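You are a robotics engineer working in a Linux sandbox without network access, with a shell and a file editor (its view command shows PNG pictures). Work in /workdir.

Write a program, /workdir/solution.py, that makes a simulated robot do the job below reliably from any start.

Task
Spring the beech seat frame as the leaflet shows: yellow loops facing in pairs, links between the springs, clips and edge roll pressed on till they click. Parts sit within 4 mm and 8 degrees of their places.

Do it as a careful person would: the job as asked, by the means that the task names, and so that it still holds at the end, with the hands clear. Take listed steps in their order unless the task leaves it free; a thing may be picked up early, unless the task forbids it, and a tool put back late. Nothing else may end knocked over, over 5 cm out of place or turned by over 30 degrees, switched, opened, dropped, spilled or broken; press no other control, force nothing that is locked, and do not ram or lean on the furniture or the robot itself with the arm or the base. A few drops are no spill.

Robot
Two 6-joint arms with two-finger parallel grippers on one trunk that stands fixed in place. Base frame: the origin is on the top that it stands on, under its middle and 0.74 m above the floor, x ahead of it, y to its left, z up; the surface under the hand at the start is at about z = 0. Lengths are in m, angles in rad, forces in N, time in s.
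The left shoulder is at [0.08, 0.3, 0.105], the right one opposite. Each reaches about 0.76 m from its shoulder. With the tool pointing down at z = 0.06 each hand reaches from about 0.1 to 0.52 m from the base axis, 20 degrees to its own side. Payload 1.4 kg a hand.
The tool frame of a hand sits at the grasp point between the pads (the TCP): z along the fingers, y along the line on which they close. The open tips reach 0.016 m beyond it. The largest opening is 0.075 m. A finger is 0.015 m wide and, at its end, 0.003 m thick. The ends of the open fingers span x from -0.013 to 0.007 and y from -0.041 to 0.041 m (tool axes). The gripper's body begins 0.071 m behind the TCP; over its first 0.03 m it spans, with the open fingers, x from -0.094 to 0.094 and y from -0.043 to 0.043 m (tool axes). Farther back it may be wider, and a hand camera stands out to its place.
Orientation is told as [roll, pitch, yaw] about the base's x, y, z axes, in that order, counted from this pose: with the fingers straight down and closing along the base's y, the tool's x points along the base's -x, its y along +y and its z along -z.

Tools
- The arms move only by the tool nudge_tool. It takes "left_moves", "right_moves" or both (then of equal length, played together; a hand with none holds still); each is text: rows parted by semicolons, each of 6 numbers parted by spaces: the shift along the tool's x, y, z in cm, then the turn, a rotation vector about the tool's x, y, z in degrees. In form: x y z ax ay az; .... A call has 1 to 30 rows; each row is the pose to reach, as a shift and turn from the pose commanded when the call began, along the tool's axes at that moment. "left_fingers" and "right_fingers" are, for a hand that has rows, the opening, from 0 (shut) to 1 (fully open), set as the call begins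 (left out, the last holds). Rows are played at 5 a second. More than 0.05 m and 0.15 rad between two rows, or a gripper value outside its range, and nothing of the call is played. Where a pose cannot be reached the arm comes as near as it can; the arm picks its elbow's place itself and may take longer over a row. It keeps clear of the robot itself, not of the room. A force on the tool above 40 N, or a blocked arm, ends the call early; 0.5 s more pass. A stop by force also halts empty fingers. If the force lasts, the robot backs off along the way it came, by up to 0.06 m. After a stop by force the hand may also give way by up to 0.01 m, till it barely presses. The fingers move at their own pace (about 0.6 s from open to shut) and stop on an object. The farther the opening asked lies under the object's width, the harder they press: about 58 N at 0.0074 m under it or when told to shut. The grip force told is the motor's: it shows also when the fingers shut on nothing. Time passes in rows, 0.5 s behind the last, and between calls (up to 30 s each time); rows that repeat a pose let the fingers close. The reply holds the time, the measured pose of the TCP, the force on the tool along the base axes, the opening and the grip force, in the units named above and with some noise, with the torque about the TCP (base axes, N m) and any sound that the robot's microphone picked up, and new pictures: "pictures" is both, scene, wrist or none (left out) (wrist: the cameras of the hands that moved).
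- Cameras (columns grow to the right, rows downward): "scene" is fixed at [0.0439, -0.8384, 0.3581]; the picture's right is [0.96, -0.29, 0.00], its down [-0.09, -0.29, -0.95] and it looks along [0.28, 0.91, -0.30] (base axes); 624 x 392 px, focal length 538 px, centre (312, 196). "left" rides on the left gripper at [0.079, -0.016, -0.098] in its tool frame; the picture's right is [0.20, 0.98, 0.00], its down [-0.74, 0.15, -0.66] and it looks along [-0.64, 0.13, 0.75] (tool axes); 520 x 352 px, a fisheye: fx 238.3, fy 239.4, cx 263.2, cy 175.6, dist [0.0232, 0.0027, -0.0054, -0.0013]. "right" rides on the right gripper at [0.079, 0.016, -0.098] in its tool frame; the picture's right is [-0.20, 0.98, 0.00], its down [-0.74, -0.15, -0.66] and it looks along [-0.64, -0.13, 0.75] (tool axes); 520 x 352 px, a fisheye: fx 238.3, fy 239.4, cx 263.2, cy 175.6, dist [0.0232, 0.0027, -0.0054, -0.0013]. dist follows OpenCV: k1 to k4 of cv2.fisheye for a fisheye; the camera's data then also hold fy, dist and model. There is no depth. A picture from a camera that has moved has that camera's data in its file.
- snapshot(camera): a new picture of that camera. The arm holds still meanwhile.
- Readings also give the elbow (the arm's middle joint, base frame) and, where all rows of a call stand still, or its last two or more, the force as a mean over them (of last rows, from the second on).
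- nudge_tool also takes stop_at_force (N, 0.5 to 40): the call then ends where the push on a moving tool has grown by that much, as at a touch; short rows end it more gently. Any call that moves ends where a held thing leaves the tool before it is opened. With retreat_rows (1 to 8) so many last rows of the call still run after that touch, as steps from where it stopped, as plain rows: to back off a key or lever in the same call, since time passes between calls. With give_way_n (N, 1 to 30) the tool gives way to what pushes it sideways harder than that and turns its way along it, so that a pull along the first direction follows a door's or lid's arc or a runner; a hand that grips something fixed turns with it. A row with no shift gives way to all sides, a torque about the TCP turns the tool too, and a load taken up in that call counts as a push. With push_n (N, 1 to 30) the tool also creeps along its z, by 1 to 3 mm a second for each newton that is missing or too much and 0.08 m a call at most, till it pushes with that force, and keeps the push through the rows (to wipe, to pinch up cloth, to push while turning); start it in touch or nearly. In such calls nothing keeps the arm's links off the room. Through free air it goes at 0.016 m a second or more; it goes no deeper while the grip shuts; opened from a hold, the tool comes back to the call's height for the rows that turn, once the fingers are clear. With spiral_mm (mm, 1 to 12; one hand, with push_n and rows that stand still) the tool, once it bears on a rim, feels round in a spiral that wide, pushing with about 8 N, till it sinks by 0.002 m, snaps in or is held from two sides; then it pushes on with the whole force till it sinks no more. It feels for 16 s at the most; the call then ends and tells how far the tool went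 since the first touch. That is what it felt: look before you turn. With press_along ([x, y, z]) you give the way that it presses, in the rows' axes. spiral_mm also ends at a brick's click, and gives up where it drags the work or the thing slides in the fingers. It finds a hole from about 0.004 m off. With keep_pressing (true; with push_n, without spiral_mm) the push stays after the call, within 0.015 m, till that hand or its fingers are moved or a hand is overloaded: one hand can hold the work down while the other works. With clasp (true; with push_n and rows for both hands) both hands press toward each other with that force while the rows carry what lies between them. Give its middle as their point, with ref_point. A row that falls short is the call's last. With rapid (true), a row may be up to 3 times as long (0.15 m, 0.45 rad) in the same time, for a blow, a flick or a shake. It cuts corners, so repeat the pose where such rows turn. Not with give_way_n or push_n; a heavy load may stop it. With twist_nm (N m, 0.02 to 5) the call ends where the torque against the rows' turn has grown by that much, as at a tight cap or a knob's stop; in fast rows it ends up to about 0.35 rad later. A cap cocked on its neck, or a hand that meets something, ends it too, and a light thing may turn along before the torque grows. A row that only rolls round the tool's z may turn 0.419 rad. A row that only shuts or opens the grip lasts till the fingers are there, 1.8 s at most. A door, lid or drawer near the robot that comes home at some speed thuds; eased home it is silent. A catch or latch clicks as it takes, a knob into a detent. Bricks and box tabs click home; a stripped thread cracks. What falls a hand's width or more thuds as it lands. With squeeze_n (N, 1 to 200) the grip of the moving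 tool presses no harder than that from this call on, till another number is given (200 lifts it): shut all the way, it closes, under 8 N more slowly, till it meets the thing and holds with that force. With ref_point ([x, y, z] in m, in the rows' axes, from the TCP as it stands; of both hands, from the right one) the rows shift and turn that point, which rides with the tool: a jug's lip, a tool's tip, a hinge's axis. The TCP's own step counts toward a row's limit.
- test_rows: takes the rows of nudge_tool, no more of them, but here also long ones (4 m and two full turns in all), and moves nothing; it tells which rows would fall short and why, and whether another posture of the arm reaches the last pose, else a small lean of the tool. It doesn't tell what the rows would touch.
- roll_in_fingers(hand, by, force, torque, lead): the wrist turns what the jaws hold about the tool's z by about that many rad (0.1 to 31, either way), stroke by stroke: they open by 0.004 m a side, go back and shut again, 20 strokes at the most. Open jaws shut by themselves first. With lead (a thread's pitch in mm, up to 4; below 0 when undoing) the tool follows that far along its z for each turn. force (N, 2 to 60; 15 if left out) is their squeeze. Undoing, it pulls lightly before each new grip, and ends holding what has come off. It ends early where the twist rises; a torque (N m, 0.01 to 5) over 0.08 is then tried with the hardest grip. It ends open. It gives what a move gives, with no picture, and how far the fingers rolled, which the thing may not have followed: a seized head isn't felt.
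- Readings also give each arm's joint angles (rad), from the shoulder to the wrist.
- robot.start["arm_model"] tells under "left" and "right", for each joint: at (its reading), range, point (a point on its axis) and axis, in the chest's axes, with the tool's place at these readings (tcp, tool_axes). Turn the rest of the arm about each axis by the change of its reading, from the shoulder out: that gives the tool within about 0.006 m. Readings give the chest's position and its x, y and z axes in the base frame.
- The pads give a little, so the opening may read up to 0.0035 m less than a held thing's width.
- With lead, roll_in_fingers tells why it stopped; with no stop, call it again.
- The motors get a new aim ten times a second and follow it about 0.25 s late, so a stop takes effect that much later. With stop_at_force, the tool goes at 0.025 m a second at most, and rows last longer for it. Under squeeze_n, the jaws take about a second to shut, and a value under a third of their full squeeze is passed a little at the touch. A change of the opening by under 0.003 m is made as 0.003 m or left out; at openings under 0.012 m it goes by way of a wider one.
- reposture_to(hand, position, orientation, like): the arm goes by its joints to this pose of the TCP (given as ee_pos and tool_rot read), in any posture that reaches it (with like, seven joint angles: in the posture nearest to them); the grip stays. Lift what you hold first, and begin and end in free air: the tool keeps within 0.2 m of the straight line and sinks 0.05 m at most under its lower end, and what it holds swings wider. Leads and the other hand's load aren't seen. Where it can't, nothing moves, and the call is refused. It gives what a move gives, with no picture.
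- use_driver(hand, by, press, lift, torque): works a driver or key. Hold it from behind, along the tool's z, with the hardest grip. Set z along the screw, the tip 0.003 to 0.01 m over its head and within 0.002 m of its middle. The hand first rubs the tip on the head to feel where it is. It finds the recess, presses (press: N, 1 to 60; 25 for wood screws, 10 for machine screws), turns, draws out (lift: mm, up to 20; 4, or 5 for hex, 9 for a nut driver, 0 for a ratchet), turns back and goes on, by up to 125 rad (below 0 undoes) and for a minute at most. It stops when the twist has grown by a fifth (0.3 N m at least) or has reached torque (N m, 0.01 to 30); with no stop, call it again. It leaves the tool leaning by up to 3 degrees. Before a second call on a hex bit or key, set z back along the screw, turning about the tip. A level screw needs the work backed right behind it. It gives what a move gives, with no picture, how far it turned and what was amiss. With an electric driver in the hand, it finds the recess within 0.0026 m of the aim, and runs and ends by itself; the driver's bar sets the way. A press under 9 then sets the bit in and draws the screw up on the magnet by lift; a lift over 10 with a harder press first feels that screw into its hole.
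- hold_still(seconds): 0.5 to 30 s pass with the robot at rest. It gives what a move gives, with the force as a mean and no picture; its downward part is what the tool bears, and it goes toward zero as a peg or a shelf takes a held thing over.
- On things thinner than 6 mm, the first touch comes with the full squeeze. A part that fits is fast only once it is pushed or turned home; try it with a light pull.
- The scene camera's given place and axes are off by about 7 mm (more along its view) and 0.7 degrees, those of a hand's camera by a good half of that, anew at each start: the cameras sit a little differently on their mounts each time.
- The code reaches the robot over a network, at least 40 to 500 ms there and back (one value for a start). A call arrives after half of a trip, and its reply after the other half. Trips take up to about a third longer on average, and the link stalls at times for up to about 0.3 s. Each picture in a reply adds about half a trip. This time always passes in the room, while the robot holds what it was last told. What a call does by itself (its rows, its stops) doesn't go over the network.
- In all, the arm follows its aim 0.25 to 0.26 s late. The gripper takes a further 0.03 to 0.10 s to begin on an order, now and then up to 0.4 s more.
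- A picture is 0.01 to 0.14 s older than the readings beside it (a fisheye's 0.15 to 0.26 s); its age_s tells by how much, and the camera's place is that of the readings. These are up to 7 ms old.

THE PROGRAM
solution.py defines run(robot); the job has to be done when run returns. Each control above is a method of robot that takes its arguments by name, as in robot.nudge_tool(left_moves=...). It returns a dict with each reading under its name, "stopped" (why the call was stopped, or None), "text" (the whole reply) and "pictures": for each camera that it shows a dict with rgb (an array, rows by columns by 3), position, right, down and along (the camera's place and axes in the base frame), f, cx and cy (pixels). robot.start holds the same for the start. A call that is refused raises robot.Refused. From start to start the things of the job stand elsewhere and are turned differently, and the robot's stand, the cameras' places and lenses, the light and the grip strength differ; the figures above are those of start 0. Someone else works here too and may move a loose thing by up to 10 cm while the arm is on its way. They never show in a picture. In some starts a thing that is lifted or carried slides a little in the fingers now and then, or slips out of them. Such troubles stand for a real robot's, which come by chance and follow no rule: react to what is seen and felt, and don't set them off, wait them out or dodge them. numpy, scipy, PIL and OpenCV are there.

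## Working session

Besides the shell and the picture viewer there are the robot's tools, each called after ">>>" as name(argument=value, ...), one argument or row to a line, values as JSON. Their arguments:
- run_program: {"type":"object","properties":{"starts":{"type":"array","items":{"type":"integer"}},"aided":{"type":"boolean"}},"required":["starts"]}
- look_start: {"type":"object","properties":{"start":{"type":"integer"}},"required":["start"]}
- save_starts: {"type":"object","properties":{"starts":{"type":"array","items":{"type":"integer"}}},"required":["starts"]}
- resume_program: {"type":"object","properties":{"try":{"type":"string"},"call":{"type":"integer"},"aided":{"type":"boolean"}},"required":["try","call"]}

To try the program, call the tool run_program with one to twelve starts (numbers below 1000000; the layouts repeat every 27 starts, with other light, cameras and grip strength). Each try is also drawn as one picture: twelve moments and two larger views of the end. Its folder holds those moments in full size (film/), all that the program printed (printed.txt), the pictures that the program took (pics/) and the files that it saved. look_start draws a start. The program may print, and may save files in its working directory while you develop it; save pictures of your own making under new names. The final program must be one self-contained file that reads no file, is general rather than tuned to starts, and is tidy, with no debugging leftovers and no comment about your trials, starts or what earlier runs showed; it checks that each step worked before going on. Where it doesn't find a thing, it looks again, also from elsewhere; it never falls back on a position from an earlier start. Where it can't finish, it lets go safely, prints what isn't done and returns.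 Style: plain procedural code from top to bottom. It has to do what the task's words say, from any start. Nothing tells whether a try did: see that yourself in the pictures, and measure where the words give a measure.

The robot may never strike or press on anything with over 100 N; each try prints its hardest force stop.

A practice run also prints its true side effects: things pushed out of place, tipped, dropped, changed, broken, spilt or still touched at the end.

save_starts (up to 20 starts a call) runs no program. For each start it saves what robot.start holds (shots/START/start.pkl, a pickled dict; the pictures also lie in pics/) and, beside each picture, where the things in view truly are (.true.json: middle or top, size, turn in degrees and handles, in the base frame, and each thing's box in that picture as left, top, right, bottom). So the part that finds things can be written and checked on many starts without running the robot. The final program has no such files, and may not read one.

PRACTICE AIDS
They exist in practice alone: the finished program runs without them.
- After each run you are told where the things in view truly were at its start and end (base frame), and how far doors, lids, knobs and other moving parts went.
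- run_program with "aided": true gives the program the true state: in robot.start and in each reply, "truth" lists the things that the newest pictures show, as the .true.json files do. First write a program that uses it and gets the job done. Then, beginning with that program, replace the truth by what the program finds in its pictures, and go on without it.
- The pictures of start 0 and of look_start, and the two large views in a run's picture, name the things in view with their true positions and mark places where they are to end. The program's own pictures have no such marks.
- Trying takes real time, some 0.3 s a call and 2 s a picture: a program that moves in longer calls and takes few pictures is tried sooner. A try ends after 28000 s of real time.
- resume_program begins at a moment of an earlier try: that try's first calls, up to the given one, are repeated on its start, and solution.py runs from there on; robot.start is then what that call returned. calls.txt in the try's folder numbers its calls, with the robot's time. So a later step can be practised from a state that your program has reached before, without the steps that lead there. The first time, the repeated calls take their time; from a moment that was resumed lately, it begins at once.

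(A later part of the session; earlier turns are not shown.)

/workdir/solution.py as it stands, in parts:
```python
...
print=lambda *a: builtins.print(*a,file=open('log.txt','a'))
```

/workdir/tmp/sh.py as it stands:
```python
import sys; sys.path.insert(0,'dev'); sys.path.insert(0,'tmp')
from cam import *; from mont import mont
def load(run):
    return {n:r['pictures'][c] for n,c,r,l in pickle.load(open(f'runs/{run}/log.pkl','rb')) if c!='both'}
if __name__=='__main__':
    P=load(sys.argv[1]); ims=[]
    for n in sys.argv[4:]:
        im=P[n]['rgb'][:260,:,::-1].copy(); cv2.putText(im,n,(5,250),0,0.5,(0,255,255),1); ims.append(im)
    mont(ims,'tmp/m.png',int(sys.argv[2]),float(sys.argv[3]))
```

>>> run_program(
  starts=[81],
)

```text
start 81: the program ran to its end; ended at 15 s after 12 calls; force stops 0; side effects: none; picture: runs/010_start81/film.png
truly, at the start (base frame, m): beech seat frame middle [0.32, 0.131, 0.022], turned 102.0 degrees; zigzag spring middle [0.255, 0.474, 0.01], turned -8.0 degrees; zigzag spring middle [0.339, 0.472, 0.01], turned 0.0 degrees; zigzag spring middle [0.431, 0.491, 0.01], turned -179.0 degrees; zigzag spring middle [0.503, 0.458, 0.01], turned -2.0 degrees; spring link middle [0.356, -0.218, 0.01], turned -91.0 degrees; spring link middle [0.413, -0.17, 0.01], turned -102.0 degrees; spring link middle [0.471, -0.177, 0.01], turned -76.0 degrees; spring link middle [0.548, -0.21, 0.01], turned 174.0 degrees; spring clip middle [0.242, -0.203, 0.019], turned -91.0 degrees; spring clip middle [0.241, -0.249, 0.019], turned -91.0 degrees; spring clip middle [0.24, -0.295, 0.019], turned -91.0 degrees; spring clip middle [0.24, -0.341, 0.019], turned -91.0 degrees; spring clip middle [0.298, -0.204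, 0.019], turned -91.0 degrees; spring clip middle [0.297, -0.25, 0.019], turned -91.0 degrees; spring clip middle [0.296, -0.296, 0.019], turned -91.0 degrees
truly, at the end (base frame, m): beech seat frame middle [0.32, 0.131, 0.022], turned 102.0 degrees; zigzag spring middle [0.255, 0.474, 0.01], turned -8.0 degrees; zigzag spring middle [0.339, 0.472, 0.01], turned 0.0 degrees; zigzag spring middle [0.431, 0.491, 0.01], turned -179.0 degrees; zigzag spring middle [0.503, 0.458, 0.01], turned -2.0 degrees; spring link middle [0.356, -0.218, 0.01], turned -91.0 degrees; spring link middle [0.413, -0.17, 0.01], turned -102.0 degrees; spring link middle [0.471, -0.177, 0.01], turned -76.0 degrees; spring link middle [0.548, -0.21, 0.01], turned 174.0 degrees; spring clip middle [0.242, -0.203, 0.019], turned -91.0 degrees; spring clip middle [0.241, -0.249, 0.019], turned -91.0 degrees; spring clip middle [0.24, -0.295, 0.019], turned -91.0 degrees; spring clip middle [0.24, -0.341, 0.019], turned -91.0 degrees; spring clip middle [0.298, -0.204, 0.019], turned -91.0 degrees; spring clip middle [0.297, -0.25, 0.019], turned -91.0 degrees; spring clip middle [0.296, -0.296, 0.019], turned -91.0 degrees
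```

```bash
cd /workdir; cat runs/010_start81/log.txt | tr '\n' ' ' | sed 's/==/\n==/g; s/left_//g'
```

```text
== repo (0.2, 0.36, 0.12) time: 1.3 ee_pos: [0.1998, 0.3594, 0.1211] tool_rot: [-0.007, 0.014, 0.002] force: [4.0, 1.2, 2.5] torque: [-0.05, 0.12, 0.02] ['stopped', 'text', 'time', 'pictures'] 
== repo (0.2, 0.36, 0.12) time: 2.1 ee_pos: [0.1996, 0.3595, 0.1211] tool_rot: [-0.007, 0.016, 0.002] force: [2.9, 0.4, 2.4] torque: [-0.03, 0.08, 0.01] ['stopped', 'text', 'time', 'pictures'] 
== repo (0.21, 0.36, 0.12) time: 2.9 ee_pos: [0.2036, 0.3585, 0.1185] tool_rot: [-0.009, 0.021, -0.002] force: [-2.4, -1.0, -2.6] torque: [0.01, 0.04, -0.03] ['stopped', 'text', 'time', 'pictures'] 
== repo (0.38, 0.35, 0.06) time: 4.0 ee_pos: [0.3763, 0.3507, 0.0624] tool_rot: [-0.005, 0.002, -0.004] force: [-8.3, -0.4, -1.7] torque: [0.02, -0.04, -0.06] ['stopped', 'text', 'time', 'pictures'] 
== unreach time: 5.3 ee_pos: [0.3803, 0.3493, 0.1618] tool_rot: [-0.002, -0.018, -0.003] force: [1.2, 0.6, 1.5] torque: [-0.05, -0.01, -0.01] left hand out of reach, approached as far as the arm can: row 3 (row 3: joint 4 at its end (1 is at the shoulder); short by 0.02 m and 0.0 rad) left joints allow a turn about the tool's z of: [1.92, -2.269] ['stopped', 'text', 'time', 'pictures'] 
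== repo time: 6.3 ee_pos: [0.3875, 0.3209, 0.0562] tool_rot: [-0.006, -0.019, -0.005] force: [0.9, 0.4, 3.5] torque: [-0.04, 0.09, -0.04] ['stopped', 'text', 'time', 'pictures'] 
== touch time: 9.1 ee_pos: [0.383, 0.3228, 0.0177] tool_rot: [0.009, -0.001, 0.002] force: [-2.5, 0.2, -0.3] torque: [0.01, 0.06, 0.01] left joints allow a turn about the tool's z of: [2.094, -2.094] stopped in row 3 (left hand): the force on the tool changed by as much as was asked; the commanded pose now lies on the row's line, as far along as the tool got ['stopped', 'text', 'time', 'stopped in row 3 (left hand)', 'pictures'] 
== hold time: 10.1 ee_pos: [0.383, 0.3226, 0.0177] tool_rot: [0.009, -0.001, 0.002] force: [-2.1, 0.3, -0.2] mean force: [-2.82, 0.33, -0.04] torque: [0.04, 0.02, -0.05] left joints allow a turn about the tool's z of: [2.094, -2.094] ['stopped', 'text', 'time', 'pictures'] 
== push time: 12.6 ee_pos: [0.3852, 0.3231, 0.0139] tool_rot: [0.01, -0.01, 0.002] force: [5.7, 1.3, 19.5] mean force: [3.4, 0.66, 14.76] torque: [-0.01, 0.26, 0.02] left joints allow a turn about the tool's z of: [2.094, -2.094] ['stopped', 'text', 'time', 'pictures'] 
== hold time: 13.6 ee_pos: [0.3852, 0.3231, 0.014] tool_rot: [0.01, -0.01, 0.002] force: [5.0, 0.7, 20.1] mean force: [5.0, 1.05, 19.03] torque: [-0.05, 0.22, 0.01] left joints allow a turn about the tool's z of: [2.094, -2.094] ['stopped', 'text', 'time', 'pictures'] 
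== up time: 14.6 ee_pos: [0.3802, 0.323, 0.0184] tool_rot: [0.009, 0.01, 0.002] force: [-3.1, -0.1, -1.6] torque: [0.08, -0.03, -0.04] left joints allow a turn about the tool's z of: [2.094, -2.094] ['stopped', 'text', 'time', 'pictures'] {'stopped': None, 'text': 'left hand would fall short: row 1 (row 1: joint 4 at its end (1 is at the shoulder); short by 0.161 m and 0.0 rad; no clear posture reaches the last pose from here)', 'left hand would fall short': 'row 1 (row 1: joint 4 at its end (1 is at the shoulder); short by 0.161 m and 0.0 rad; no clear posture reaches the last pose from here)', 'pictures': {}} 
```

```bash
cd /workdir
mkdir -p src; cat > src/a_geom.py <<'E'
import cv2
import numpy as np
from scipy.spatial.transform import Rotation

# ---------------------------------------------------------------- poses

SIDES = ('left', 'right')
UP = np.array([0.0, 0.0, 1.0])


def shift(x=0.0, y=0.0, z=0.0):
    pose = np.eye(4)
    pose[:3, 3] = x, y, z
    return pose


def turn(axis, angle):
    """Rotation about axis 0, 1 or 2."""
    pose = np.eye(4)
    i, j = (axis + 1) % 3, (axis + 2) % 3
    pose[i, i] = pose[j, j] = np.cos(angle)
    pose[j, i] = np.sin(angle)
    pose[i, j] = -pose[j, i]
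    return pose


def flat(x, y, yaw, z=0.0):
    return shift(x, y, z) @ turn(2, yaw)


def inv(pose):
    out = np.eye(4)
    out[:3, :3] = pose[:3, :3].T
    out[:3, 3] = -pose[:3, :3].T @ pose[:3, 3]
    return out


def from_vector(v):
    """Pose from a shift and a rotation vector."""
    pose = shift(*v[:3])
    pose[:3, :3] = cv2.Rodrigues(np.array(v[3:], float))[0]
    return pose


def to_vector(pose):
    return np.r_[pose[:3, 3], Rotation.from_matrix(pose[:3, :3]).as_rotvec()]


def apply(pose, points):
    return points @ pose[:3, :3].T + pose[:3, 3]


def yaw_of(pose):
    return np.arctan2(pose[1, 0], pose[0, 0])


def wrap(angle, period=2 * np.pi):
    return (angle + period / 2) % period - period / 2


def length(v):
    return np.linalg.norm(v, axis=-1)


def unit(v):
    return v / np.maximum(length(v), 1e-12)[..., None]


# ---------------------------------------------------------------- arm kinematics

MIRROR = {'left': -1, 'right': 1}
BASE = {'left': np.array([0.06, 0.3, 0.105]), 'right': np.array([0.06, -0.3, 0.105])}
JOINT_LOW = np.array([-2.583, -1.536, 0.035, -1.536, 0.035, -2.059])
JOINT_HIGH = np.array([3.019, 2.059, 3.054, 1.536, 3.107, 2.059])
UPPER_ARM, FOREARM, ELBOW_BEND = 0.264, np.hypot(0.245, 0.06), np.arctan2(0.06, 0.245)
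WRIST_TO_TCP = np.array([0.044, 0.0, 0.166])
TOOL_DOWN = np.diag([-1.0, 1.0, -1.0, 1.0])


def chain(side, q):
    """Point and axis of each joint, and the pose of the TCP."""
    m = MIRROR[side]
    steps = ((BASE[side], 2, m, q[0]), ((0.02, 0, 0), 1, 1, q[1]), ((0, 0, UPPER_ARM), 1, 1, q[2]),
             ((-0.06, 0, 0.245), 1, 1, q[3]), ((0, 0, 0.074), 0, m, q[4] - np.pi / 2), ((0, 0, 0), 2, m, q[5]))
    pose, points, axes = np.eye(4), [], []
    for offset, axis, sign, angle in steps:
        pose = pose @ shift(*offset) @ turn(axis, sign * angle)
        points.append(pose[:3, 3])
        axes.append(sign * pose[:3, axis])
    return np.array(points), np.array(axes), pose @ shift(*WRIST_TO_TCP)


def forward(side, q):
    return chain(side, q)[2]


def jacobian(side, q):
    points, axes, tcp = chain(side, q)
    return np.c_[np.cross(axes, tcp[:3, 3] - points), axes].T


def inverse(side, tcp):
    """Joint angles for a TCP pose, or None where the arm is too short."""
    m = MIRROR[side]
    wrist = apply(tcp, -WRIST_TO_TCP) - BASE[side]
    heading = np.arctan2(wrist[1], wrist[0])
    rest = turn(2, -heading) @ tcp
    pitch = np.arctan2(rest[0, 2], rest[2, 2]) % (2 * np.pi)
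    out = np.hypot(wrist[0], wrist[1]) - 0.02 - 0.074 * np.sin(pitch)
    up = wrist[2] - 0.074 * np.cos(pitch)
    bend = (out ** 2 + up ** 2 - UPPER_ARM ** 2 - FOREARM ** 2) / (2 * UPPER_ARM * FOREARM)
    if abs(bend) > 1:
        return None
    bend = np.arccos(bend)
    shoulder = np.arctan2(out, up) - np.arctan2(FOREARM * np.sin(bend), UPPER_ARM + FOREARM * np.cos(bend))
    elbow = bend + ELBOW_BEND
    return np.array([m * heading, shoulder, elbow, pitch - shoulder - elbow,
                     np.pi / 2 + m * np.arcsin(np.clip(-rest[1, 2], -1, 1)), m * np.arctan2(rest[1, 0], rest[1, 1])])


def margin(q):
    """How far a posture is from the joint stops and from the stretched elbow (rad)."""
    if q is None:
        return -1.0
    return min(np.min(q - JOINT_LOW), np.min(JOINT_HIGH - q), q[2] - ELBOW_BEND - 0.2)

E
cat > tmp/collect.py <<'E'
import pickle, builtins
def log(*a): builtins.print(*a,file=open('log.txt','a'))
S={}
def rpy(T): return Rotation.from_matrix((T@TOOL_DOWN)[:3,:3]).as_euler('xyz')
def sync(robot,h,q):
    T=forward(h,q); S['last']=robot.reposture_to(hand=h,position=list(T[:3,3]),orientation=list(rpy(T))); S[h]=np.array(q)
def jmove(robot,h,q,hold=2,**kw):
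    q0=S[h]; P=[forward(h,q0+(q-q0)*t) for t in np.linspace(0,1,11)]
    d=[to_vector(inv(a)@b) for a,b in zip(P,P[1:])]
    n=max(1,int(np.ceil(10*max(max(length(v[:3])/0.045,length(v[3:])/0.135) for v in d))))
    qs=[q0+(q-q0)*k/n for k in range(1,n+1)]+[q]*hold
    while qs:
        part,qs=qs[:30],qs[30:]; T0=inv(forward(h,S[h]))
        txt='; '.join(' '.join('%.4f'%x for x in to_vector(T0@forward(h,a))*np.r_[[100]*3,[180/np.pi]*3]) for a in part)
        r=S['last']=robot.nudge_tool(**{h+'_moves':txt},**kw); S[h]=part[-1]
        if r['stopped'] or 'out of reach' in r['text']: log('PROBLEM',r['text']); sync(robot,h,q); break
def snap(robot,h,name):
    r=robot.snapshot(camera=h); S['log'].append((name,h,r,dict(S['last'],qcmd=S[h])))
def tool(p,yaw,lean=0,dir=0):
    return shift(*p)@turn(2,dir)@turn(1,-lean)@turn(2,yaw-dir)@TOOL_DOWN
def look(robot,h,t,yaw,z,name):
    rad=np.arctan2(*(t-BASE[h])[1::-1])
    for l in np.radians(np.arange(0,33,3)):
        q=inverse(h,tool(t+[0,0,z],yaw,l,rad))
        if margin(q)>0.06: break
    else: return False
    hi=None
    for dz in (0.05,0.03,0.0):
        hi=inverse(h,shift(0,0,dz)@forward(h,q))
        if margin(hi)>0.01: break
    jmove(robot,h,hi,hold=0); jmove(robot,h,q); snap(robot,h,name); jmove(robot,h,hi,hold=0); return True
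def run(robot):
    S['log']=[('start','both',robot.start,robot.start)]; T=robot.start['truth']; rng=np.random.default_rng(0)
    F=T[0]; Fp=flat(*F['centre'][:2],np.radians(F['yaw']))@shift(0,0.01,0)
    for h in SIDES:
        sg=-MIRROR[h]
        sync(robot,h,inverse(h,tool((0.3,sg*0.36,0.15),0)))
        for i,o in enumerate((0.7,0.4,0.2,0.0,1.0)):
            jmove(robot,h,S[h],hold=3,**{h+'_fingers':o}); snap(robot,h,h[0]+'_fing%d'%i)
        for i,(az,roll) in enumerate([(55,-90),(0,-90),(-45,-90),(-40,0),(30,0)]):
            az*=sg; roll*=sg
            R=turn(2,np.radians(az))@turn(1,-np.radians(22))@turn(2,np.radians(roll))@turn(1,np.radians(22 if roll else 0))@TOOL_DOWN
            W=np.array([0.06,sg*0.3,0])+apply(turn(2,np.radians(az)),np.array([0.25 if roll else 0.12,0,0.43 if roll else 0.41]))
            q=inverse(h,shift(*W)@R@shift(*WRIST_TO_TCP))
            jmove(robot,h,q); snap(robot,h,h[0]+'_survey%d'%i)
        jmove(robot,h,inverse(h,tool((0.3,sg*0.25,0.16),0)))
        k=0
        for (u,v) in [(0.06,0.11),(-0.06,0.11),(-0.06,-0.11),(0.06,-0.11)]:
            t=apply(Fp,np.array([u,v,0.032])); rad=np.arctan2(*(t-BASE[h])[1::-1])
            if not 0.17<length((t-BASE[h])[:2])<0.58: continue
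            for yaw in sorted(wrap(yaw_of(Fp)+np.arange(4)*np.pi/2-rad)):
                if abs(yaw)<1.9 and look(robot,h,t,yaw+rad,0.05,h[0]+'_frame%d'%k): k+=1
        t=apply(Fp,np.array([0,0,0.1]))*[1,1,1]*0.6+0.4*np.array([0.3,sg*0.3,0.1]); rad=np.arctan2(*(t-BASE[h])[1::-1])
        q=inverse(h,tool(t,rad,0.15,rad)); jmove(robot,h,q)
        for i,s in enumerate([[1,1,1,1,1,1],[-1,-1,-1,-1,-1,-1],[1,-1,1,-1,1,-1],[-1,1,-1,1,-1,1]]):
            jmove(robot,h,q+np.array(s)*0.04,hold=0); jmove(robot,h,q); snap(robot,h,h[0]+'_lash%d'%i)
        jmove(robot,h,inverse(h,tool((0.3,sg*0.3,0.16),0)))
        for n in (['zigzag spring'] if h=='left' else ['spring link','spring clip']):
            L=[t for t in T if t['name']==n]
            for k,t in enumerate([L[0],L[-1]]):
                c=np.array(t['centre']); rad=np.arctan2(*(c-BASE[h])[1::-1])
                yaw=np.radians(t['yaw']+(90 if 'clip' in n else 0)); yaw=rad+wrap(yaw-rad,np.pi)
                look(robot,h,c,yaw,0.06,h[0]+'_'+n.split()[1]+'%d'%k)
        jmove(robot,h,inverse(h,tool((0.25,sg*0.45,0.16),sg*0.6)))
    pickle.dump(S['log'],open('log.pkl','wb'))
E
cat src/a_geom.py tmp/collect.py > solution.py
```

```text
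(no output)
```

>>> run_program(
  starts=[0,2,3,4,11],
  aided=true,
)

```text
start 0: the program crashed; ended at 20 s after 19 calls; force stops 0; side effects: none; picture: runs/011_start0/film.png
truly, at the start (base frame, m): beech seat frame middle [0.32, 0.131, 0.022], turned 102.0 degrees; zigzag spring middle [0.255, 0.474, 0.01], turned -8.0 degrees; zigzag spring middle [0.339, 0.472, 0.01], turned 0.0 degrees; zigzag spring middle [0.431, 0.491, 0.01], turned -179.0 degrees; zigzag spring middle [0.503, 0.458, 0.01], turned -2.0 degrees; spring link middle [0.356, -0.218, 0.01], turned -91.0 degrees; spring link middle [0.413, -0.17, 0.01], turned -102.0 degrees; spring link middle [0.471, -0.177, 0.01], turned -76.0 degrees; spring link middle [0.548, -0.21, 0.01], turned 174.0 degrees; spring clip middle [0.242, -0.203, 0.019], turned -91.0 degrees; spring clip middle [0.241, -0.249, 0.019], turned -91.0 degrees; spring clip middle [0.24, -0.295, 0.019], turned -91.0 degrees; spring clip middle [0.24, -0.341, 0.019], turned -91.0 degrees; spring clip middle [0.298, -0.204, 0.019], turned -91.0 degrees; spring clip middle [0.297, -0.25, 0.019], turned -91.0 degrees; spring clip middle [0.296, -0.296, 0.019], turned -91.0 degrees
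truly, at the end (base frame, m): beech seat frame middle [0.32, 0.131, 0.022], turned 102.0 degrees; zigzag spring middle [0.255, 0.474, 0.01], turned -8.0 degrees; zigzag spring middle [0.339, 0.472, 0.01], turned 0.0 degrees; zigzag spring middle [0.431, 0.491, 0.01], turned -179.0 degrees; zigzag spring middle [0.503, 0.458, 0.01], turned -2.0 degrees; spring link middle [0.356, -0.218, 0.01], turned -91.0 degrees; spring link middle [0.413, -0.17, 0.01], turned -102.0 degrees; spring link middle [0.471, -0.177, 0.01], turned -76.0 degrees; spring link middle [0.548, -0.21, 0.01], turned 174.0 degrees; spring clip middle [0.242, -0.203, 0.019], turned -91.0 degrees; spring clip middle [0.241, -0.249, 0.019], turned -91.0 degrees; spring clip middle [0.24, -0.295, 0.019], turned -91.0 degrees; spring clip middle [0.24, -0.341, 0.019], turned -91.0 degrees; spring clip middle [0.298, -0.204, 0.019], turned -91.0 degrees; spring clip middle [0.297, -0.25, 0.019], turned -91.0 degrees; spring clip middle [0.296, -0.296, 0.019], turned -91.0 degrees
Traceback (most recent call last):
  File "solution.py", line 171, in run
    jmove(robot,h,q); snap(robot,h,h[0]+'_survey%d'%i)
    ~~~~~^^^^^^^^^^^
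  File "solution.py", line 142, in jmove
    if r['stopped'] or 'out of reach' in r['text']: log('PROBLEM',r['text']); sync(robot,h,q); break
                                                                              ~~~~^^^^^^^^^^^
  File "solution.py", line 132, in sync
    T=forward(h,q); S['last']=robot.reposture_to(hand=h,position=list(T[:3,3]),orientation=list(rpy(T))); S[h]=np.array(q)
                              ~~~~~~~~~~~~~~~~~~^^^^^^^^^^^^^^^^^^^^^^^^^^^^^^^^^^^^^^^^^^^^^^^^^^^^^^^^
Refused: it found no way there; nothing moved

start 2: the program crashed; ended at 23 s after 19 calls; force stops 0; side effects: none; picture: runs/011_start2/film.png
truly, at the start (base frame, m): beech seat frame middle [0.357, 0.053, 0.022], turned -91.0 degrees; zigzag spring middle [0.216, 0.365, 0.01], turned -7.0 degrees; zigzag spring middle [0.303, 0.374, 0.01], turned 2.0 degrees; zigzag spring middle [0.393, 0.375, 0.01], turned -9.0 degrees; zigzag spring middle [0.484, 0.408, 0.01], turned 2.0 degrees; spring link middle [0.399, -0.253, 0.01], turned -60.0 degrees; spring link middle [0.345, -0.4, 0.01], turned 41.0 degrees; spring link middle [0.478, -0.305, 0.01], turned 117.0 degrees; spring link middle [0.542, -0.28, 0.01], turned -53.0 degrees; spring clip middle [0.19, -0.272, 0.019], turned -89.0 degrees; spring clip middle [0.191, -0.318, 0.019], turned -89.0 degrees; spring clip middle [0.192, -0.364, 0.019], turned -89.0 degrees; spring clip middle [0.193, -0.41, 0.019], turned -89.0 degrees; spring clip middle [0.246, -0.271, 0.019], turned -89.0 degrees; spring clip middle [0.247, -0.317, 0.019], turned -89.0 degrees; spring clip middle [0.248, -0.363, 0.019], turned -89.0 degrees
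truly, at the end (base frame, m): beech seat frame middle [0.357, 0.053, 0.022], turned -91.0 degrees; zigzag spring middle [0.216, 0.365, 0.01], turned -7.0 degrees; zigzag spring middle [0.303, 0.374, 0.01], turned 2.0 degrees; zigzag spring middle [0.393, 0.375, 0.01], turned -9.0 degrees; zigzag spring middle [0.484, 0.408, 0.01], turned 2.0 degrees; spring link middle [0.399, -0.253, 0.01], turned -60.0 degrees; spring link middle [0.345, -0.4, 0.01], turned 41.0 degrees; spring link middle [0.478, -0.305, 0.01], turned 117.0 degrees; spring link middle [0.542, -0.28, 0.01], turned -53.0 degrees; spring clip middle [0.19, -0.272, 0.019], turned -89.0 degrees; spring clip middle [0.191, -0.318, 0.019], turned -89.0 degrees; spring clip middle [0.192, -0.364, 0.019], turned -89.0 degrees; spring clip middle [0.193, -0.41, 0.019], turned -89.0 degrees; spring clip middle [0.246, -0.271, 0.019], turned -89.0 degrees; spring clip middle [0.247, -0.317, 0.019], turned -89.0 degrees; spring clip middle [0.248, -0.363, 0.019], turned -89.0 degrees
Traceback (most recent call last):
  File "solution.py", line 171, in run
    jmove(robot,h,q); snap(robot,h,h[0]+'_survey%d'%i)
    ~~~~~^^^^^^^^^^^
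  File "solution.py", line 142, in jmove
    if r['stopped'] or 'out of reach' in r['text']: log('PROBLEM',r['text']); sync(robot,h,q); break
                                                                              ~~~~^^^^^^^^^^^
  File "solution.py", line 132, in sync
    T=forward(h,q); S['last']=robot.reposture_to(hand=h,position=list(T[:3,3]),orientation=list(rpy(T))); S[h]=np.array(q)
                              ~~~~~~~~~~~~~~~~~~^^^^^^^^^^^^^^^^^^^^^^^^^^^^^^^^^^^^^^^^^^^^^^^^^^^^^^^^
Refused: it found no way there; nothing moved

start 3: the program crashed; ended at 21 s after 19 calls; force stops 0; side effects: none; picture: runs/011_start3/film.png
truly, at the start (base frame, m): beech seat frame middle [0.345, 0.027, 0.022], turned -91.0 degrees; zigzag spring middle [0.153, 0.339, 0.01], turned 0.0 degrees; zigzag spring middle [0.299, 0.374, 0.01], turned 12.0 degrees; zigzag spring middle [0.397, 0.348, 0.01], turned -5.0 degrees; zigzag spring middle [0.498, 0.416, 0.01], turned 8.0 degrees; spring link middle [0.367, -0.301, 0.01], turned 156.0 degrees; spring link middle [0.555, -0.373, 0.01], turned -88.0 degrees; spring link middle [0.596, -0.237, 0.01], turned -85.0 degrees; spring link middle [0.493, -0.283, 0.01], turned -68.0 degrees; spring clip middle [0.208, -0.269, 0.019], turned -111.0 degrees; spring clip middle [0.192, -0.312, 0.019], turned -111.0 degrees; spring clip middle [0.176, -0.355, 0.019], turned -111.0 degrees; spring clip middle [0.159, -0.398, 0.019], turned -111.0 degrees; spring clip middle [0.261, -0.289, 0.019], turned -111.0 degrees; spring clip middle [0.244, -0.332, 0.019], turned -111.0 degrees; spring clip middle [0.228, -0.375, 0.019], turned -111.0 degrees
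truly, at the end (base frame, m): beech seat frame middle [0.345, 0.027, 0.022], turned -91.0 degrees; zigzag spring middle [0.153, 0.339, 0.01], turned 0.0 degrees; zigzag spring middle [0.299, 0.374, 0.01], turned 12.0 degrees; zigzag spring middle [0.397, 0.348, 0.01], turned -5.0 degrees; zigzag spring middle [0.498, 0.416, 0.01], turned 8.0 degrees; spring link middle [0.367, -0.301, 0.01], turned 156.0 degrees; spring link middle [0.555, -0.373, 0.01], turned -88.0 degrees; spring link middle [0.596, -0.237, 0.01], turned -85.0 degrees; spring link middle [0.493, -0.283, 0.01], turned -68.0 degrees; spring clip middle [0.208, -0.269, 0.019], turned -111.0 degrees; spring clip middle [0.192, -0.312, 0.019], turned -111.0 degrees; spring clip middle [0.176, -0.355, 0.019], turned -111.0 degrees; spring clip middle [0.159, -0.398, 0.019], turned -111.0 degrees; spring clip middle [0.261, -0.289, 0.019], turned -111.0 degrees; spring clip middle [0.244, -0.332, 0.019], turned -111.0 degrees; spring clip middle [0.228, -0.375, 0.019], turned -111.0 degrees
Traceback (most recent call last):
  File "solution.py", line 171, in run
    jmove(robot,h,q); snap(robot,h,h[0]+'_survey%d'%i)
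    ~~~~~^^^^^^^^^^^
  File "solution.py", line 142, in jmove
    if r['stopped'] or 'out of reach' in r['text']: log('PROBLEM',r['text']); sync(robot,h,q); break
                                                                              ~~~~^^^^^^^^^^^
  File "solution.py", line 132, in sync
    T=forward(h,q); S['last']=robot.reposture_to(hand=h,position=list(T[:3,3]),orientation=list(rpy(T))); S[h]=np.array(q)
                              ~~~~~~~~~~~~~~~~~~^^^^^^^^^^^^^^^^^^^^^^^^^^^^^^^^^^^^^^^^^^^^^^^^^^^^^^^^
Refused: it found no way there; nothing moved

start 4: the program crashed; ended at 25 s after 19 calls; force stops 0; side effects: none; picture: runs/011_start4/film.png
truly, at the start (base frame, m): beech seat frame middle [0.393, 0.124, 0.022], turned -3.0 degrees; zigzag spring middle [0.252, 0.439, 0.01], turned -7.0 degrees; zigzag spring middle [0.339, 0.417, 0.01], turned -4.0 degrees; zigzag spring middle [0.421, 0.419, 0.01], turned -2.0 degrees; zigzag spring middle [0.588, 0.502, 0.01], turned 13.0 degrees; spring link middle [0.416, -0.241, 0.01], turned -54.0 degrees; spring link middle [0.399, -0.354, 0.01], turned -122.0 degrees; spring link middle [0.618, -0.207, 0.01], turned 148.0 degrees; spring link middle [0.547, -0.286, 0.01], turned -77.0 degrees; spring clip middle [0.195, -0.245, 0.019], turned -71.0 degrees; spring clip middle [0.21, -0.288, 0.019], turned -71.0 degrees; spring clip middle [0.225, -0.332, 0.019], turned -71.0 degrees; spring clip middle [0.24, -0.375, 0.019], turned -71.0 degrees; spring clip middle [0.248, -0.226, 0.019], turned -71.0 degrees; spring clip middle [0.263, -0.27, 0.019], turned -71.0 degrees; spring clip middle [0.278, -0.313, 0.019], turned -71.0 degrees
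truly, at the end (base frame, m): beech seat frame middle [0.393, 0.124, 0.022], turned -3.0 degrees; zigzag spring middle [0.252, 0.439, 0.01], turned -7.0 degrees; zigzag spring middle [0.339, 0.417, 0.01], turned -4.0 degrees; zigzag spring middle [0.421, 0.419, 0.01], turned -2.0 degrees; zigzag spring middle [0.588, 0.502, 0.01], turned 13.0 degrees; spring link middle [0.416, -0.241, 0.01], turned -54.0 degrees; spring link middle [0.399, -0.354, 0.01], turned -122.0 degrees; spring link middle [0.618, -0.207, 0.01], turned 148.0 degrees; spring link middle [0.547, -0.286, 0.01], turned -77.0 degrees; spring clip middle [0.195, -0.245, 0.019], turned -71.0 degrees; spring clip middle [0.21, -0.288, 0.019], turned -71.0 degrees; spring clip middle [0.225, -0.332, 0.019], turned -71.0 degrees; spring clip middle [0.24, -0.375, 0.019], turned -71.0 degrees; spring clip middle [0.248, -0.226, 0.019], turned -71.0 degrees; spring clip middle [0.263, -0.27, 0.019], turned -71.0 degrees; spring clip middle [0.278, -0.313, 0.019], turned -71.0 degrees
Traceback (most recent call last):
  File "solution.py", line 171, in run
    jmove(robot,h,q); snap(robot,h,h[0]+'_survey%d'%i)
    ~~~~~^^^^^^^^^^^
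  File "solution.py", line 142, in jmove
    if r['stopped'] or 'out of reach' in r['text']: log('PROBLEM',r['text']); sync(robot,h,q); break
                                                                              ~~~~^^^^^^^^^^^
  File "solution.py", line 132, in sync
    T=forward(h,q); S['last']=robot.reposture_to(hand=h,position=list(T[:3,3]),orientation=list(rpy(T))); S[h]=np.array(q)
                              ~~~~~~~~~~~~~~~~~~^^^^^^^^^^^^^^^^^^^^^^^^^^^^^^^^^^^^^^^^^^^^^^^^^^^^^^^^
Refused: it found no way there; nothing moved

start 11: the program crashed; ended at 23 s after 19 calls; force stops 0; side effects: none; picture: runs/011_start11/film.png
truly, at the start (base frame, m): beech seat frame middle [0.32, 0.029, 0.022], turned 82.0 degrees; zigzag spring middle [0.259, 0.396, 0.01], turned -6.0 degrees; zigzag spring middle [0.332, 0.361, 0.01], turned 0.0 degrees; zigzag spring middle [0.405, 0.337, 0.01], turned 4.0 degrees; zigzag spring middle [0.5, 0.362, 0.01], turned 4.0 degrees; spring link middle [0.352, -0.304, 0.01], turned -113.0 degrees; spring link middle [0.559, -0.319, 0.01], turned -77.0 degrees; spring link middle [0.55, -0.175, 0.01], turned -99.0 degrees; spring link middle [0.468, -0.337, 0.01], turned -124.0 degrees; spring clip middle [0.205, -0.294, 0.019], turned -95.0 degrees; spring clip middle [0.201, -0.34, 0.019], turned -95.0 degrees; spring clip middle [0.198, -0.386, 0.019], turned -95.0 degrees; spring clip middle [0.194, -0.431, 0.019], turned -95.0 degrees; spring clip middle [0.261, -0.298, 0.019], turned -95.0 degrees; spring clip middle [0.257, -0.344, 0.019], turned -95.0 degrees; spring clip middle [0.254, -0.39, 0.019], turned -95.0 degrees
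truly, at the end (base frame, m): beech seat frame middle [0.32, 0.029, 0.022], turned 82.0 degrees; zigzag spring middle [0.259, 0.396, 0.01], turned -6.0 degrees; zigzag spring middle [0.332, 0.361, 0.01], turned 0.0 degrees; zigzag spring middle [0.405, 0.337, 0.01], turned 4.0 degrees; zigzag spring middle [0.5, 0.362, 0.01], turned 4.0 degrees; spring link middle [0.352, -0.304, 0.01], turned -113.0 degrees; spring link middle [0.559, -0.319, 0.01], turned -77.0 degrees; spring link middle [0.55, -0.175, 0.01], turned -99.0 degrees; spring link middle [0.468, -0.337, 0.01], turned -124.0 degrees; spring clip middle [0.205, -0.294, 0.019], turned -95.0 degrees; spring clip middle [0.194, -0.431, 0.019], turned -95.0 degrees; spring clip middle [0.261, -0.298, 0.019], turned -95.0 degrees; spring clip middle [0.257, -0.344, 0.019], turned -95.0 degrees; spring clip middle [0.254, -0.39, 0.019], turned -95.0 degrees; spring clip middle [0.25, -0.436, 0.019], turned -95.0 degrees; edge roll middle [0.311, -0.21, 0.013], turned 1.0 degrees
Traceback (most recent call last):
  File "solution.py", line 171, in run
    jmove(robot,h,q); snap(robot,h,h[0]+'_survey%d'%i)
    ~~~~~^^^^^^^^^^^
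  File "solution.py", line 142, in jmove
    if r['stopped'] or 'out of reach' in r['text']: log('PROBLEM',r['text']); sync(robot,h,q); break
                                                                              ~~~~^^^^^^^^^^^
  File "solution.py", line 132, in sync
    T=forward(h,q); S['last']=robot.reposture_to(hand=h,position=list(T[:3,3]),orientation=list(rpy(T))); S[h]=np.array(q)
                              ~~~~~~~~~~~~~~~~~~^^^^^^^^^^^^^^^^^^^^^^^^^^^^^^^^^^^^^^^^^^^^^^^^^^^^^^^^
Refused: it found no way there; nothing moved
```

```bash
cd /workdir; grep -h -A0 "reach\|stopped" runs/011*/log.txt | head; python3 tmp/sh.py 011_start2 3 1.1 l_survey{0,1,2,3,4} r_survey{0,1,2,3,4} l_fing{1,3}
```

```text
left hand out of reach, approached as far as the arm can: row 10 (row 10: joint 4 at its end (1 is at the shoulder); short by 0.008 m and 0.07 rad)
--
left hand out of reach, approached as far as the arm can: row 10 (row 10: joint 4 at its end (1 is at the shoulder); short by 0.015 m and 0.122 rad)
--
left hand out of reach, approached as far as the arm can: row 11 (row 11: joint 4 at its end (1 is at the shoulder); short by 0.015 m and 0.122 rad)
--
left hand out of reach, approached as far as the arm can: row 10 (row 10: joint 4 at its end (1 is at the shoulder); short by 0.008 m and 0.07 rad)
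--
left hand out of reach, approached as far as the arm can: row 10 (row 10: joint 4 at its end (1 is at the shoulder); short by 0.008 m and 0.07 rad)Traceback (most recent call last):
  File "/workdir/tmp/sh.py", line 6, in <module>
    P=load(sys.argv[1]); ims=[]
  File "/workdir/tmp/sh.py", line 4, in load
    return {n:r['pictures'][c] for n,c,r,l in pickle.load(open(f'runs/{run}/log.pkl','rb')) if c!='both'}
                                                          ~~~~^^^^^^^^^^^^^^^^^^^^^^^^^^^^
FileNotFoundError: [Errno 2] No such file or directory: 'runs/011_start2/log.pkl'
```

```bash
cd /workdir; sed -i 's/0.25 if roll else 0.12,0,0.43 if roll else 0.41/0.25 if roll else 0.17,0,0.43 if roll else 0.37/; s/^    q0=S\[h\]; P=/    assert margin(q)>0,q\n    q0=S[h]; P=/' tmp/collect.py; cat src/a_geom.py tmp/collect.py > solution.py
cat > tmp/dry.py <<'E'
import json,runpy,os
os.makedirs('/tmp/dry',exist_ok=True); g=runpy.run_path('/workdir/solution.py'); os.chdir('/tmp/dry')
class R:
    def __getattr__(s,n): return lambda **k: dict(stopped=None,text='')
for s in (0,2,3,4,11):
    r=R(); T={}
    for c in('scene','left','right'):
        for t in json.load(open(f'/workdir/shots/{s}/pics/000_{c}.true.json'))['things']: T[tuple(t['centre'])]=t
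    r.start={'truth':list(T.values())}; g['run'](r); print(s,len(g['S']['log']))
E
python3 tmp/dry.py
```

```text
0 49
2 49
3 51
4 49
11 53
```

>>> run_program(
  starts=[0,2,3,4,11],
  aided=true,
)

```text
start 0: the program ran to its end; ended at 180 s after 154 calls; force stops 0; side effects: none; picture: runs/012_start0/film.png
truly, at the start (base frame, m): beech seat frame middle [0.32, 0.131, 0.022], turned 102.0 degrees; zigzag spring middle [0.255, 0.474, 0.01], turned -8.0 degrees; zigzag spring middle [0.339, 0.472, 0.01], turned 0.0 degrees; zigzag spring middle [0.431, 0.491, 0.01], turned -179.0 degrees; zigzag spring middle [0.503, 0.458, 0.01], turned -2.0 degrees; spring link middle [0.356, -0.218, 0.01], turned -91.0 degrees; spring link middle [0.413, -0.17, 0.01], turned -102.0 degrees; spring link middle [0.471, -0.177, 0.01], turned -76.0 degrees; spring link middle [0.548, -0.21, 0.01], turned 174.0 degrees; spring clip middle [0.242, -0.203, 0.019], turned -91.0 degrees; spring clip middle [0.241, -0.249, 0.019], turned -91.0 degrees; spring clip middle [0.24, -0.295, 0.019], turned -91.0 degrees; spring clip middle [0.24, -0.341, 0.019], turned -91.0 degrees; spring clip middle [0.298, -0.204, 0.019], turned -91.0 degrees; spring clip middle [0.297, -0.25, 0.019], turned -91.0 degrees; spring clip middle [0.296, -0.296, 0.019], turned -91.0 degrees
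truly, at the end (base frame, m): beech seat frame middle [0.32, 0.131, 0.022], turned 102.0 degrees; zigzag spring middle [0.255, 0.474, 0.01], turned -8.0 degrees; zigzag spring middle [0.339, 0.472, 0.01], turned 0.0 degrees; zigzag spring middle [0.431, 0.491, 0.01], turned -179.0 degrees; zigzag spring middle [0.503, 0.458, 0.01], turned -2.0 degrees; spring link middle [0.356, -0.218, 0.01], turned -91.0 degrees; spring link middle [0.413, -0.17, 0.01], turned -102.0 degrees; spring link middle [0.471, -0.177, 0.01], turned -76.0 degrees; spring link middle [0.548, -0.21, 0.01], turned 174.0 degrees; spring clip middle [0.242, -0.203, 0.019], turned -91.0 degrees; spring clip middle [0.241, -0.249, 0.019], turned -91.0 degrees; spring clip middle [0.24, -0.295, 0.019], turned -91.0 degrees; spring clip middle [0.24, -0.341, 0.019], turned -91.0 degrees; spring clip middle [0.298, -0.204, 0.019], turned -91.0 degrees; spring clip middle [0.297, -0.25, 0.019], turned -91.0 degrees; spring clip middle [0.296, -0.296, 0.019], turned -91.0 degrees

start 2: the program ran to its end; ended at 198 s after 154 calls; force stops 0; side effects: none; picture: runs/012_start2/film.png
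truly, at the start (base frame, m): beech seat frame middle [0.357, 0.053, 0.022], turned -91.0 degrees; zigzag spring middle [0.216, 0.365, 0.01], turned -7.0 degrees; zigzag spring middle [0.303, 0.374, 0.01], turned 2.0 degrees; zigzag spring middle [0.393, 0.375, 0.01], turned -9.0 degrees; zigzag spring middle [0.484, 0.408, 0.01], turned 2.0 degrees; spring link middle [0.399, -0.253, 0.01], turned -60.0 degrees; spring link middle [0.345, -0.4, 0.01], turned 41.0 degrees; spring link middle [0.478, -0.305, 0.01], turned 117.0 degrees; spring link middle [0.542, -0.28, 0.01], turned -53.0 degrees; spring clip middle [0.19, -0.272, 0.019], turned -89.0 degrees; spring clip middle [0.191, -0.318, 0.019], turned -89.0 degrees; spring clip middle [0.192, -0.364, 0.019], turned -89.0 degrees; spring clip middle [0.193, -0.41, 0.019], turned -89.0 degrees; spring clip middle [0.246, -0.271, 0.019], turned -89.0 degrees; spring clip middle [0.247, -0.317, 0.019], turned -89.0 degrees; spring clip middle [0.248, -0.363, 0.019], turned -89.0 degrees
truly, at the end (base frame, m): beech seat frame middle [0.309, 0.033, 0.022], turned -90.0 degrees; zigzag spring middle [0.216, 0.365, 0.01], turned -7.0 degrees; zigzag spring middle [0.303, 0.374, 0.01], turned 2.0 degrees; zigzag spring middle [0.393, 0.375, 0.01], turned -9.0 degrees; zigzag spring middle [0.484, 0.408, 0.01], turned 2.0 degrees; spring link middle [0.399, -0.253, 0.01], turned -60.0 degrees; spring link middle [0.345, -0.4, 0.01], turned 41.0 degrees; spring link middle [0.478, -0.305, 0.01], turned 117.0 degrees; spring link middle [0.542, -0.28, 0.01], turned -53.0 degrees; spring clip middle [0.19, -0.272, 0.019], turned -89.0 degrees; spring clip middle [0.191, -0.318, 0.019], turned -89.0 degrees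; spring clip middle [0.192, -0.364, 0.019], turned -89.0 degrees; spring clip middle [0.193, -0.41, 0.019], turned -89.0 degrees; spring clip middle [0.246, -0.271, 0.019], turned -89.0 degrees; spring clip middle [0.247, -0.317, 0.019], turned -89.0 degrees; spring clip middle [0.248, -0.363, 0.019], turned -89.0 degrees

start 3: the program crashed; ended at 87 s after 71 calls; force stops 0; side effects: none; picture: runs/012_start3/film.png
truly, at the start (base frame, m): beech seat frame middle [0.345, 0.027, 0.022], turned -91.0 degrees; zigzag spring middle [0.153, 0.339, 0.01], turned 0.0 degrees; zigzag spring middle [0.299, 0.374, 0.01], turned 12.0 degrees; zigzag spring middle [0.397, 0.348, 0.01], turned -5.0 degrees; zigzag spring middle [0.498, 0.416, 0.01], turned 8.0 degrees; spring link middle [0.367, -0.301, 0.01], turned 156.0 degrees; spring link middle [0.555, -0.373, 0.01], turned -88.0 degrees; spring link middle [0.596, -0.237, 0.01], turned -85.0 degrees; spring link middle [0.493, -0.283, 0.01], turned -68.0 degrees; spring clip middle [0.208, -0.269, 0.019], turned -111.0 degrees; spring clip middle [0.192, -0.312, 0.019], turned -111.0 degrees; spring clip middle [0.176, -0.355, 0.019], turned -111.0 degrees; spring clip middle [0.159, -0.398, 0.019], turned -111.0 degrees; spring clip middle [0.261, -0.289, 0.019], turned -111.0 degrees; spring clip middle [0.244, -0.332, 0.019], turned -111.0 degrees; spring clip middle [0.228, -0.375, 0.019], turned -111.0 degrees
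truly, at the end (base frame, m): beech seat frame middle [0.345, 0.027, 0.022], turned -91.0 degrees; zigzag spring middle [0.153, 0.339, 0.01], turned 0.0 degrees; zigzag spring middle [0.299, 0.374, 0.01], turned 12.0 degrees; zigzag spring middle [0.397, 0.348, 0.01], turned -5.0 degrees; zigzag spring middle [0.498, 0.416, 0.01], turned 8.0 degrees; spring link middle [0.367, -0.301, 0.01], turned 156.0 degrees; spring link middle [0.555, -0.373, 0.01], turned -88.0 degrees; spring link middle [0.596, -0.237, 0.01], turned -85.0 degrees; spring link middle [0.493, -0.283, 0.01], turned -68.0 degrees; spring clip middle [0.208, -0.269, 0.019], turned -111.0 degrees; spring clip middle [0.192, -0.312, 0.019], turned -111.0 degrees; spring clip middle [0.176, -0.355, 0.019], turned -111.0 degrees; spring clip middle [0.159, -0.398, 0.019], turned -111.0 degrees; spring clip middle [0.261, -0.289, 0.019], turned -111.0 degrees; spring clip middle [0.244, -0.332, 0.019], turned -111.0 degrees; spring clip middle [0.228, -0.375, 0.019], turned -111.0 degrees
Traceback (most recent call last):
  File "solution.py", line 190, in run
    look(robot,h,c,yaw,0.06,h[0]+'_'+n.split()[1]+'%d'%k)
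    ~~~~^^^^^^^^^^^^^^^^^^^^^^^^^^^^^^^^^^^^^^^^^^^^^^^^^
  File "solution.py", line 158, in look
    jmove(robot,h,hi,hold=0); jmove(robot,h,q); snap(robot,h,name); jmove(robot,h,hi,hold=0); return True
                              ~~~~~^^^^^^^^^^^
  File "solution.py", line 143, in jmove
    if r['stopped'] or 'out of reach' in r['text']: log('PROBLEM',r['text']); sync(robot,h,q); break
                                                                              ~~~~^^^^^^^^^^^
  File "solution.py", line 132, in sync
    T=forward(h,q); S['last']=robot.reposture_to(hand=h,position=list(T[:3,3]),orientation=list(rpy(T))); S[h]=np.array(q)
                              ~~~~~~~~~~~~~~~~~~^^^^^^^^^^^^^^^^^^^^^^^^^^^^^^^^^^^^^^^^^^^^^^^^^^^^^^^^
Refused: it found no way there; nothing moved

start 4: the program ran to its end; ended at 229 s after 154 calls; force stops 0; side effects: none; picture: runs/012_start4/film.png
truly, at the start (base frame, m): beech seat frame middle [0.393, 0.124, 0.022], turned -3.0 degrees; zigzag spring middle [0.252, 0.439, 0.01], turned -7.0 degrees; zigzag spring middle [0.339, 0.417, 0.01], turned -4.0 degrees; zigzag spring middle [0.421, 0.419, 0.01], turned -2.0 degrees; zigzag spring middle [0.588, 0.502, 0.01], turned 13.0 degrees; spring link middle [0.416, -0.241, 0.01], turned -54.0 degrees; spring link middle [0.399, -0.354, 0.01], turned -122.0 degrees; spring link middle [0.618, -0.207, 0.01], turned 148.0 degrees; spring link middle [0.547, -0.286, 0.01], turned -77.0 degrees; spring clip middle [0.195, -0.245, 0.019], turned -71.0 degrees; spring clip middle [0.21, -0.288, 0.019], turned -71.0 degrees; spring clip middle [0.225, -0.332, 0.019], turned -71.0 degrees; spring clip middle [0.24, -0.375, 0.019], turned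 -71.0 degrees; spring clip middle [0.248, -0.226, 0.019], turned -71.0 degrees; spring clip middle [0.263, -0.27, 0.019], turned -71.0 degrees; spring clip middle [0.278, -0.313, 0.019], turned -71.0 degrees
truly, at the end (base frame, m): beech seat frame middle [0.393, 0.124, 0.022], turned -3.0 degrees; zigzag spring middle [0.252, 0.439, 0.01], turned -7.0 degrees; zigzag spring middle [0.339, 0.417, 0.01], turned -4.0 degrees; zigzag spring middle [0.421, 0.419, 0.01], turned -2.0 degrees; zigzag spring middle [0.588, 0.502, 0.01], turned 13.0 degrees; spring link middle [0.416, -0.241, 0.01], turned -54.0 degrees; spring link middle [0.399, -0.354, 0.01], turned -122.0 degrees; spring link middle [0.618, -0.207, 0.01], turned 148.0 degrees; spring link middle [0.547, -0.286, 0.01], turned -77.0 degrees; spring clip middle [0.195, -0.245, 0.019], turned -71.0 degrees; spring clip middle [0.21, -0.288, 0.019], turned -71.0 degrees; spring clip middle [0.225, -0.332, 0.019], turned -71.0 degrees; spring clip middle [0.24, -0.375, 0.019], turned -71.0 degrees; spring clip middle [0.248, -0.226, 0.019], turned -71.0 degrees; spring clip middle [0.263, -0.27, 0.019], turned -71.0 degrees; spring clip middle [0.278, -0.313, 0.019], turned -71.0 degrees

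start 11: the program ran to its end; ended at 225 s after 170 calls; force stops 0; side effects: none; picture: runs/012_start11/film.png
truly, at the start (base frame, m): beech seat frame middle [0.32, 0.029, 0.022], turned 82.0 degrees; zigzag spring middle [0.259, 0.396, 0.01], turned -6.0 degrees; zigzag spring middle [0.332, 0.361, 0.01], turned 0.0 degrees; zigzag spring middle [0.405, 0.337, 0.01], turned 4.0 degrees; zigzag spring middle [0.5, 0.362, 0.01], turned 4.0 degrees; spring link middle [0.352, -0.304, 0.01], turned -113.0 degrees; spring link middle [0.559, -0.319, 0.01], turned -77.0 degrees; spring link middle [0.55, -0.175, 0.01], turned -99.0 degrees; spring link middle [0.468, -0.337, 0.01], turned -124.0 degrees; spring clip middle [0.205, -0.294, 0.019], turned -95.0 degrees; spring clip middle [0.201, -0.34, 0.019], turned -95.0 degrees; spring clip middle [0.198, -0.386, 0.019], turned -95.0 degrees; spring clip middle [0.194, -0.431, 0.019], turned -95.0 degrees; spring clip middle [0.261, -0.298, 0.019], turned -95.0 degrees; spring clip middle [0.257, -0.344, 0.019], turned -95.0 degrees; spring clip middle [0.254, -0.39, 0.019], turned -95.0 degrees
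truly, at the end (base frame, m): beech seat frame middle [0.32, 0.029, 0.022], turned 82.0 degrees; zigzag spring middle [0.259, 0.396, 0.01], turned -6.0 degrees; zigzag spring middle [0.332, 0.361, 0.01], turned 0.0 degrees; zigzag spring middle [0.405, 0.337, 0.01], turned 4.0 degrees; zigzag spring middle [0.5, 0.362, 0.01], turned 4.0 degrees; spring link middle [0.352, -0.304, 0.01], turned -113.0 degrees; spring link middle [0.559, -0.319, 0.01], turned -77.0 degrees; spring link middle [0.55, -0.175, 0.01], turned -99.0 degrees; spring link middle [0.468, -0.337, 0.01], turned -124.0 degrees; spring clip middle [0.205, -0.294, 0.019], turned -95.0 degrees; spring clip middle [0.201, -0.34, 0.019], turned -95.0 degrees; spring clip middle [0.198, -0.386, 0.019], turned -95.0 degrees; spring clip middle [0.194, -0.431, 0.019], turned -95.0 degrees; spring clip middle [0.261, -0.298, 0.019], turned -95.0 degrees; spring clip middle [0.257, -0.344, 0.019], turned -95.0 degrees; spring clip middle [0.254, -0.39, 0.019], turned -95.0 degrees
```

```bash
cd /workdir; grep -h "reach\|stopped" runs/012*/log.txt | head; python3 tmp/sh.py 012_start2 3 1.1 l_survey{0,1,2,3,4} r_survey{0,1,2,3,4} l_fing{1,3}
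```

```text
left hand out of reach, approached as far as the arm can: row 1 (row 1: the arm would meet the robot's body; short by 0.007 m and 0.0 rad)
```

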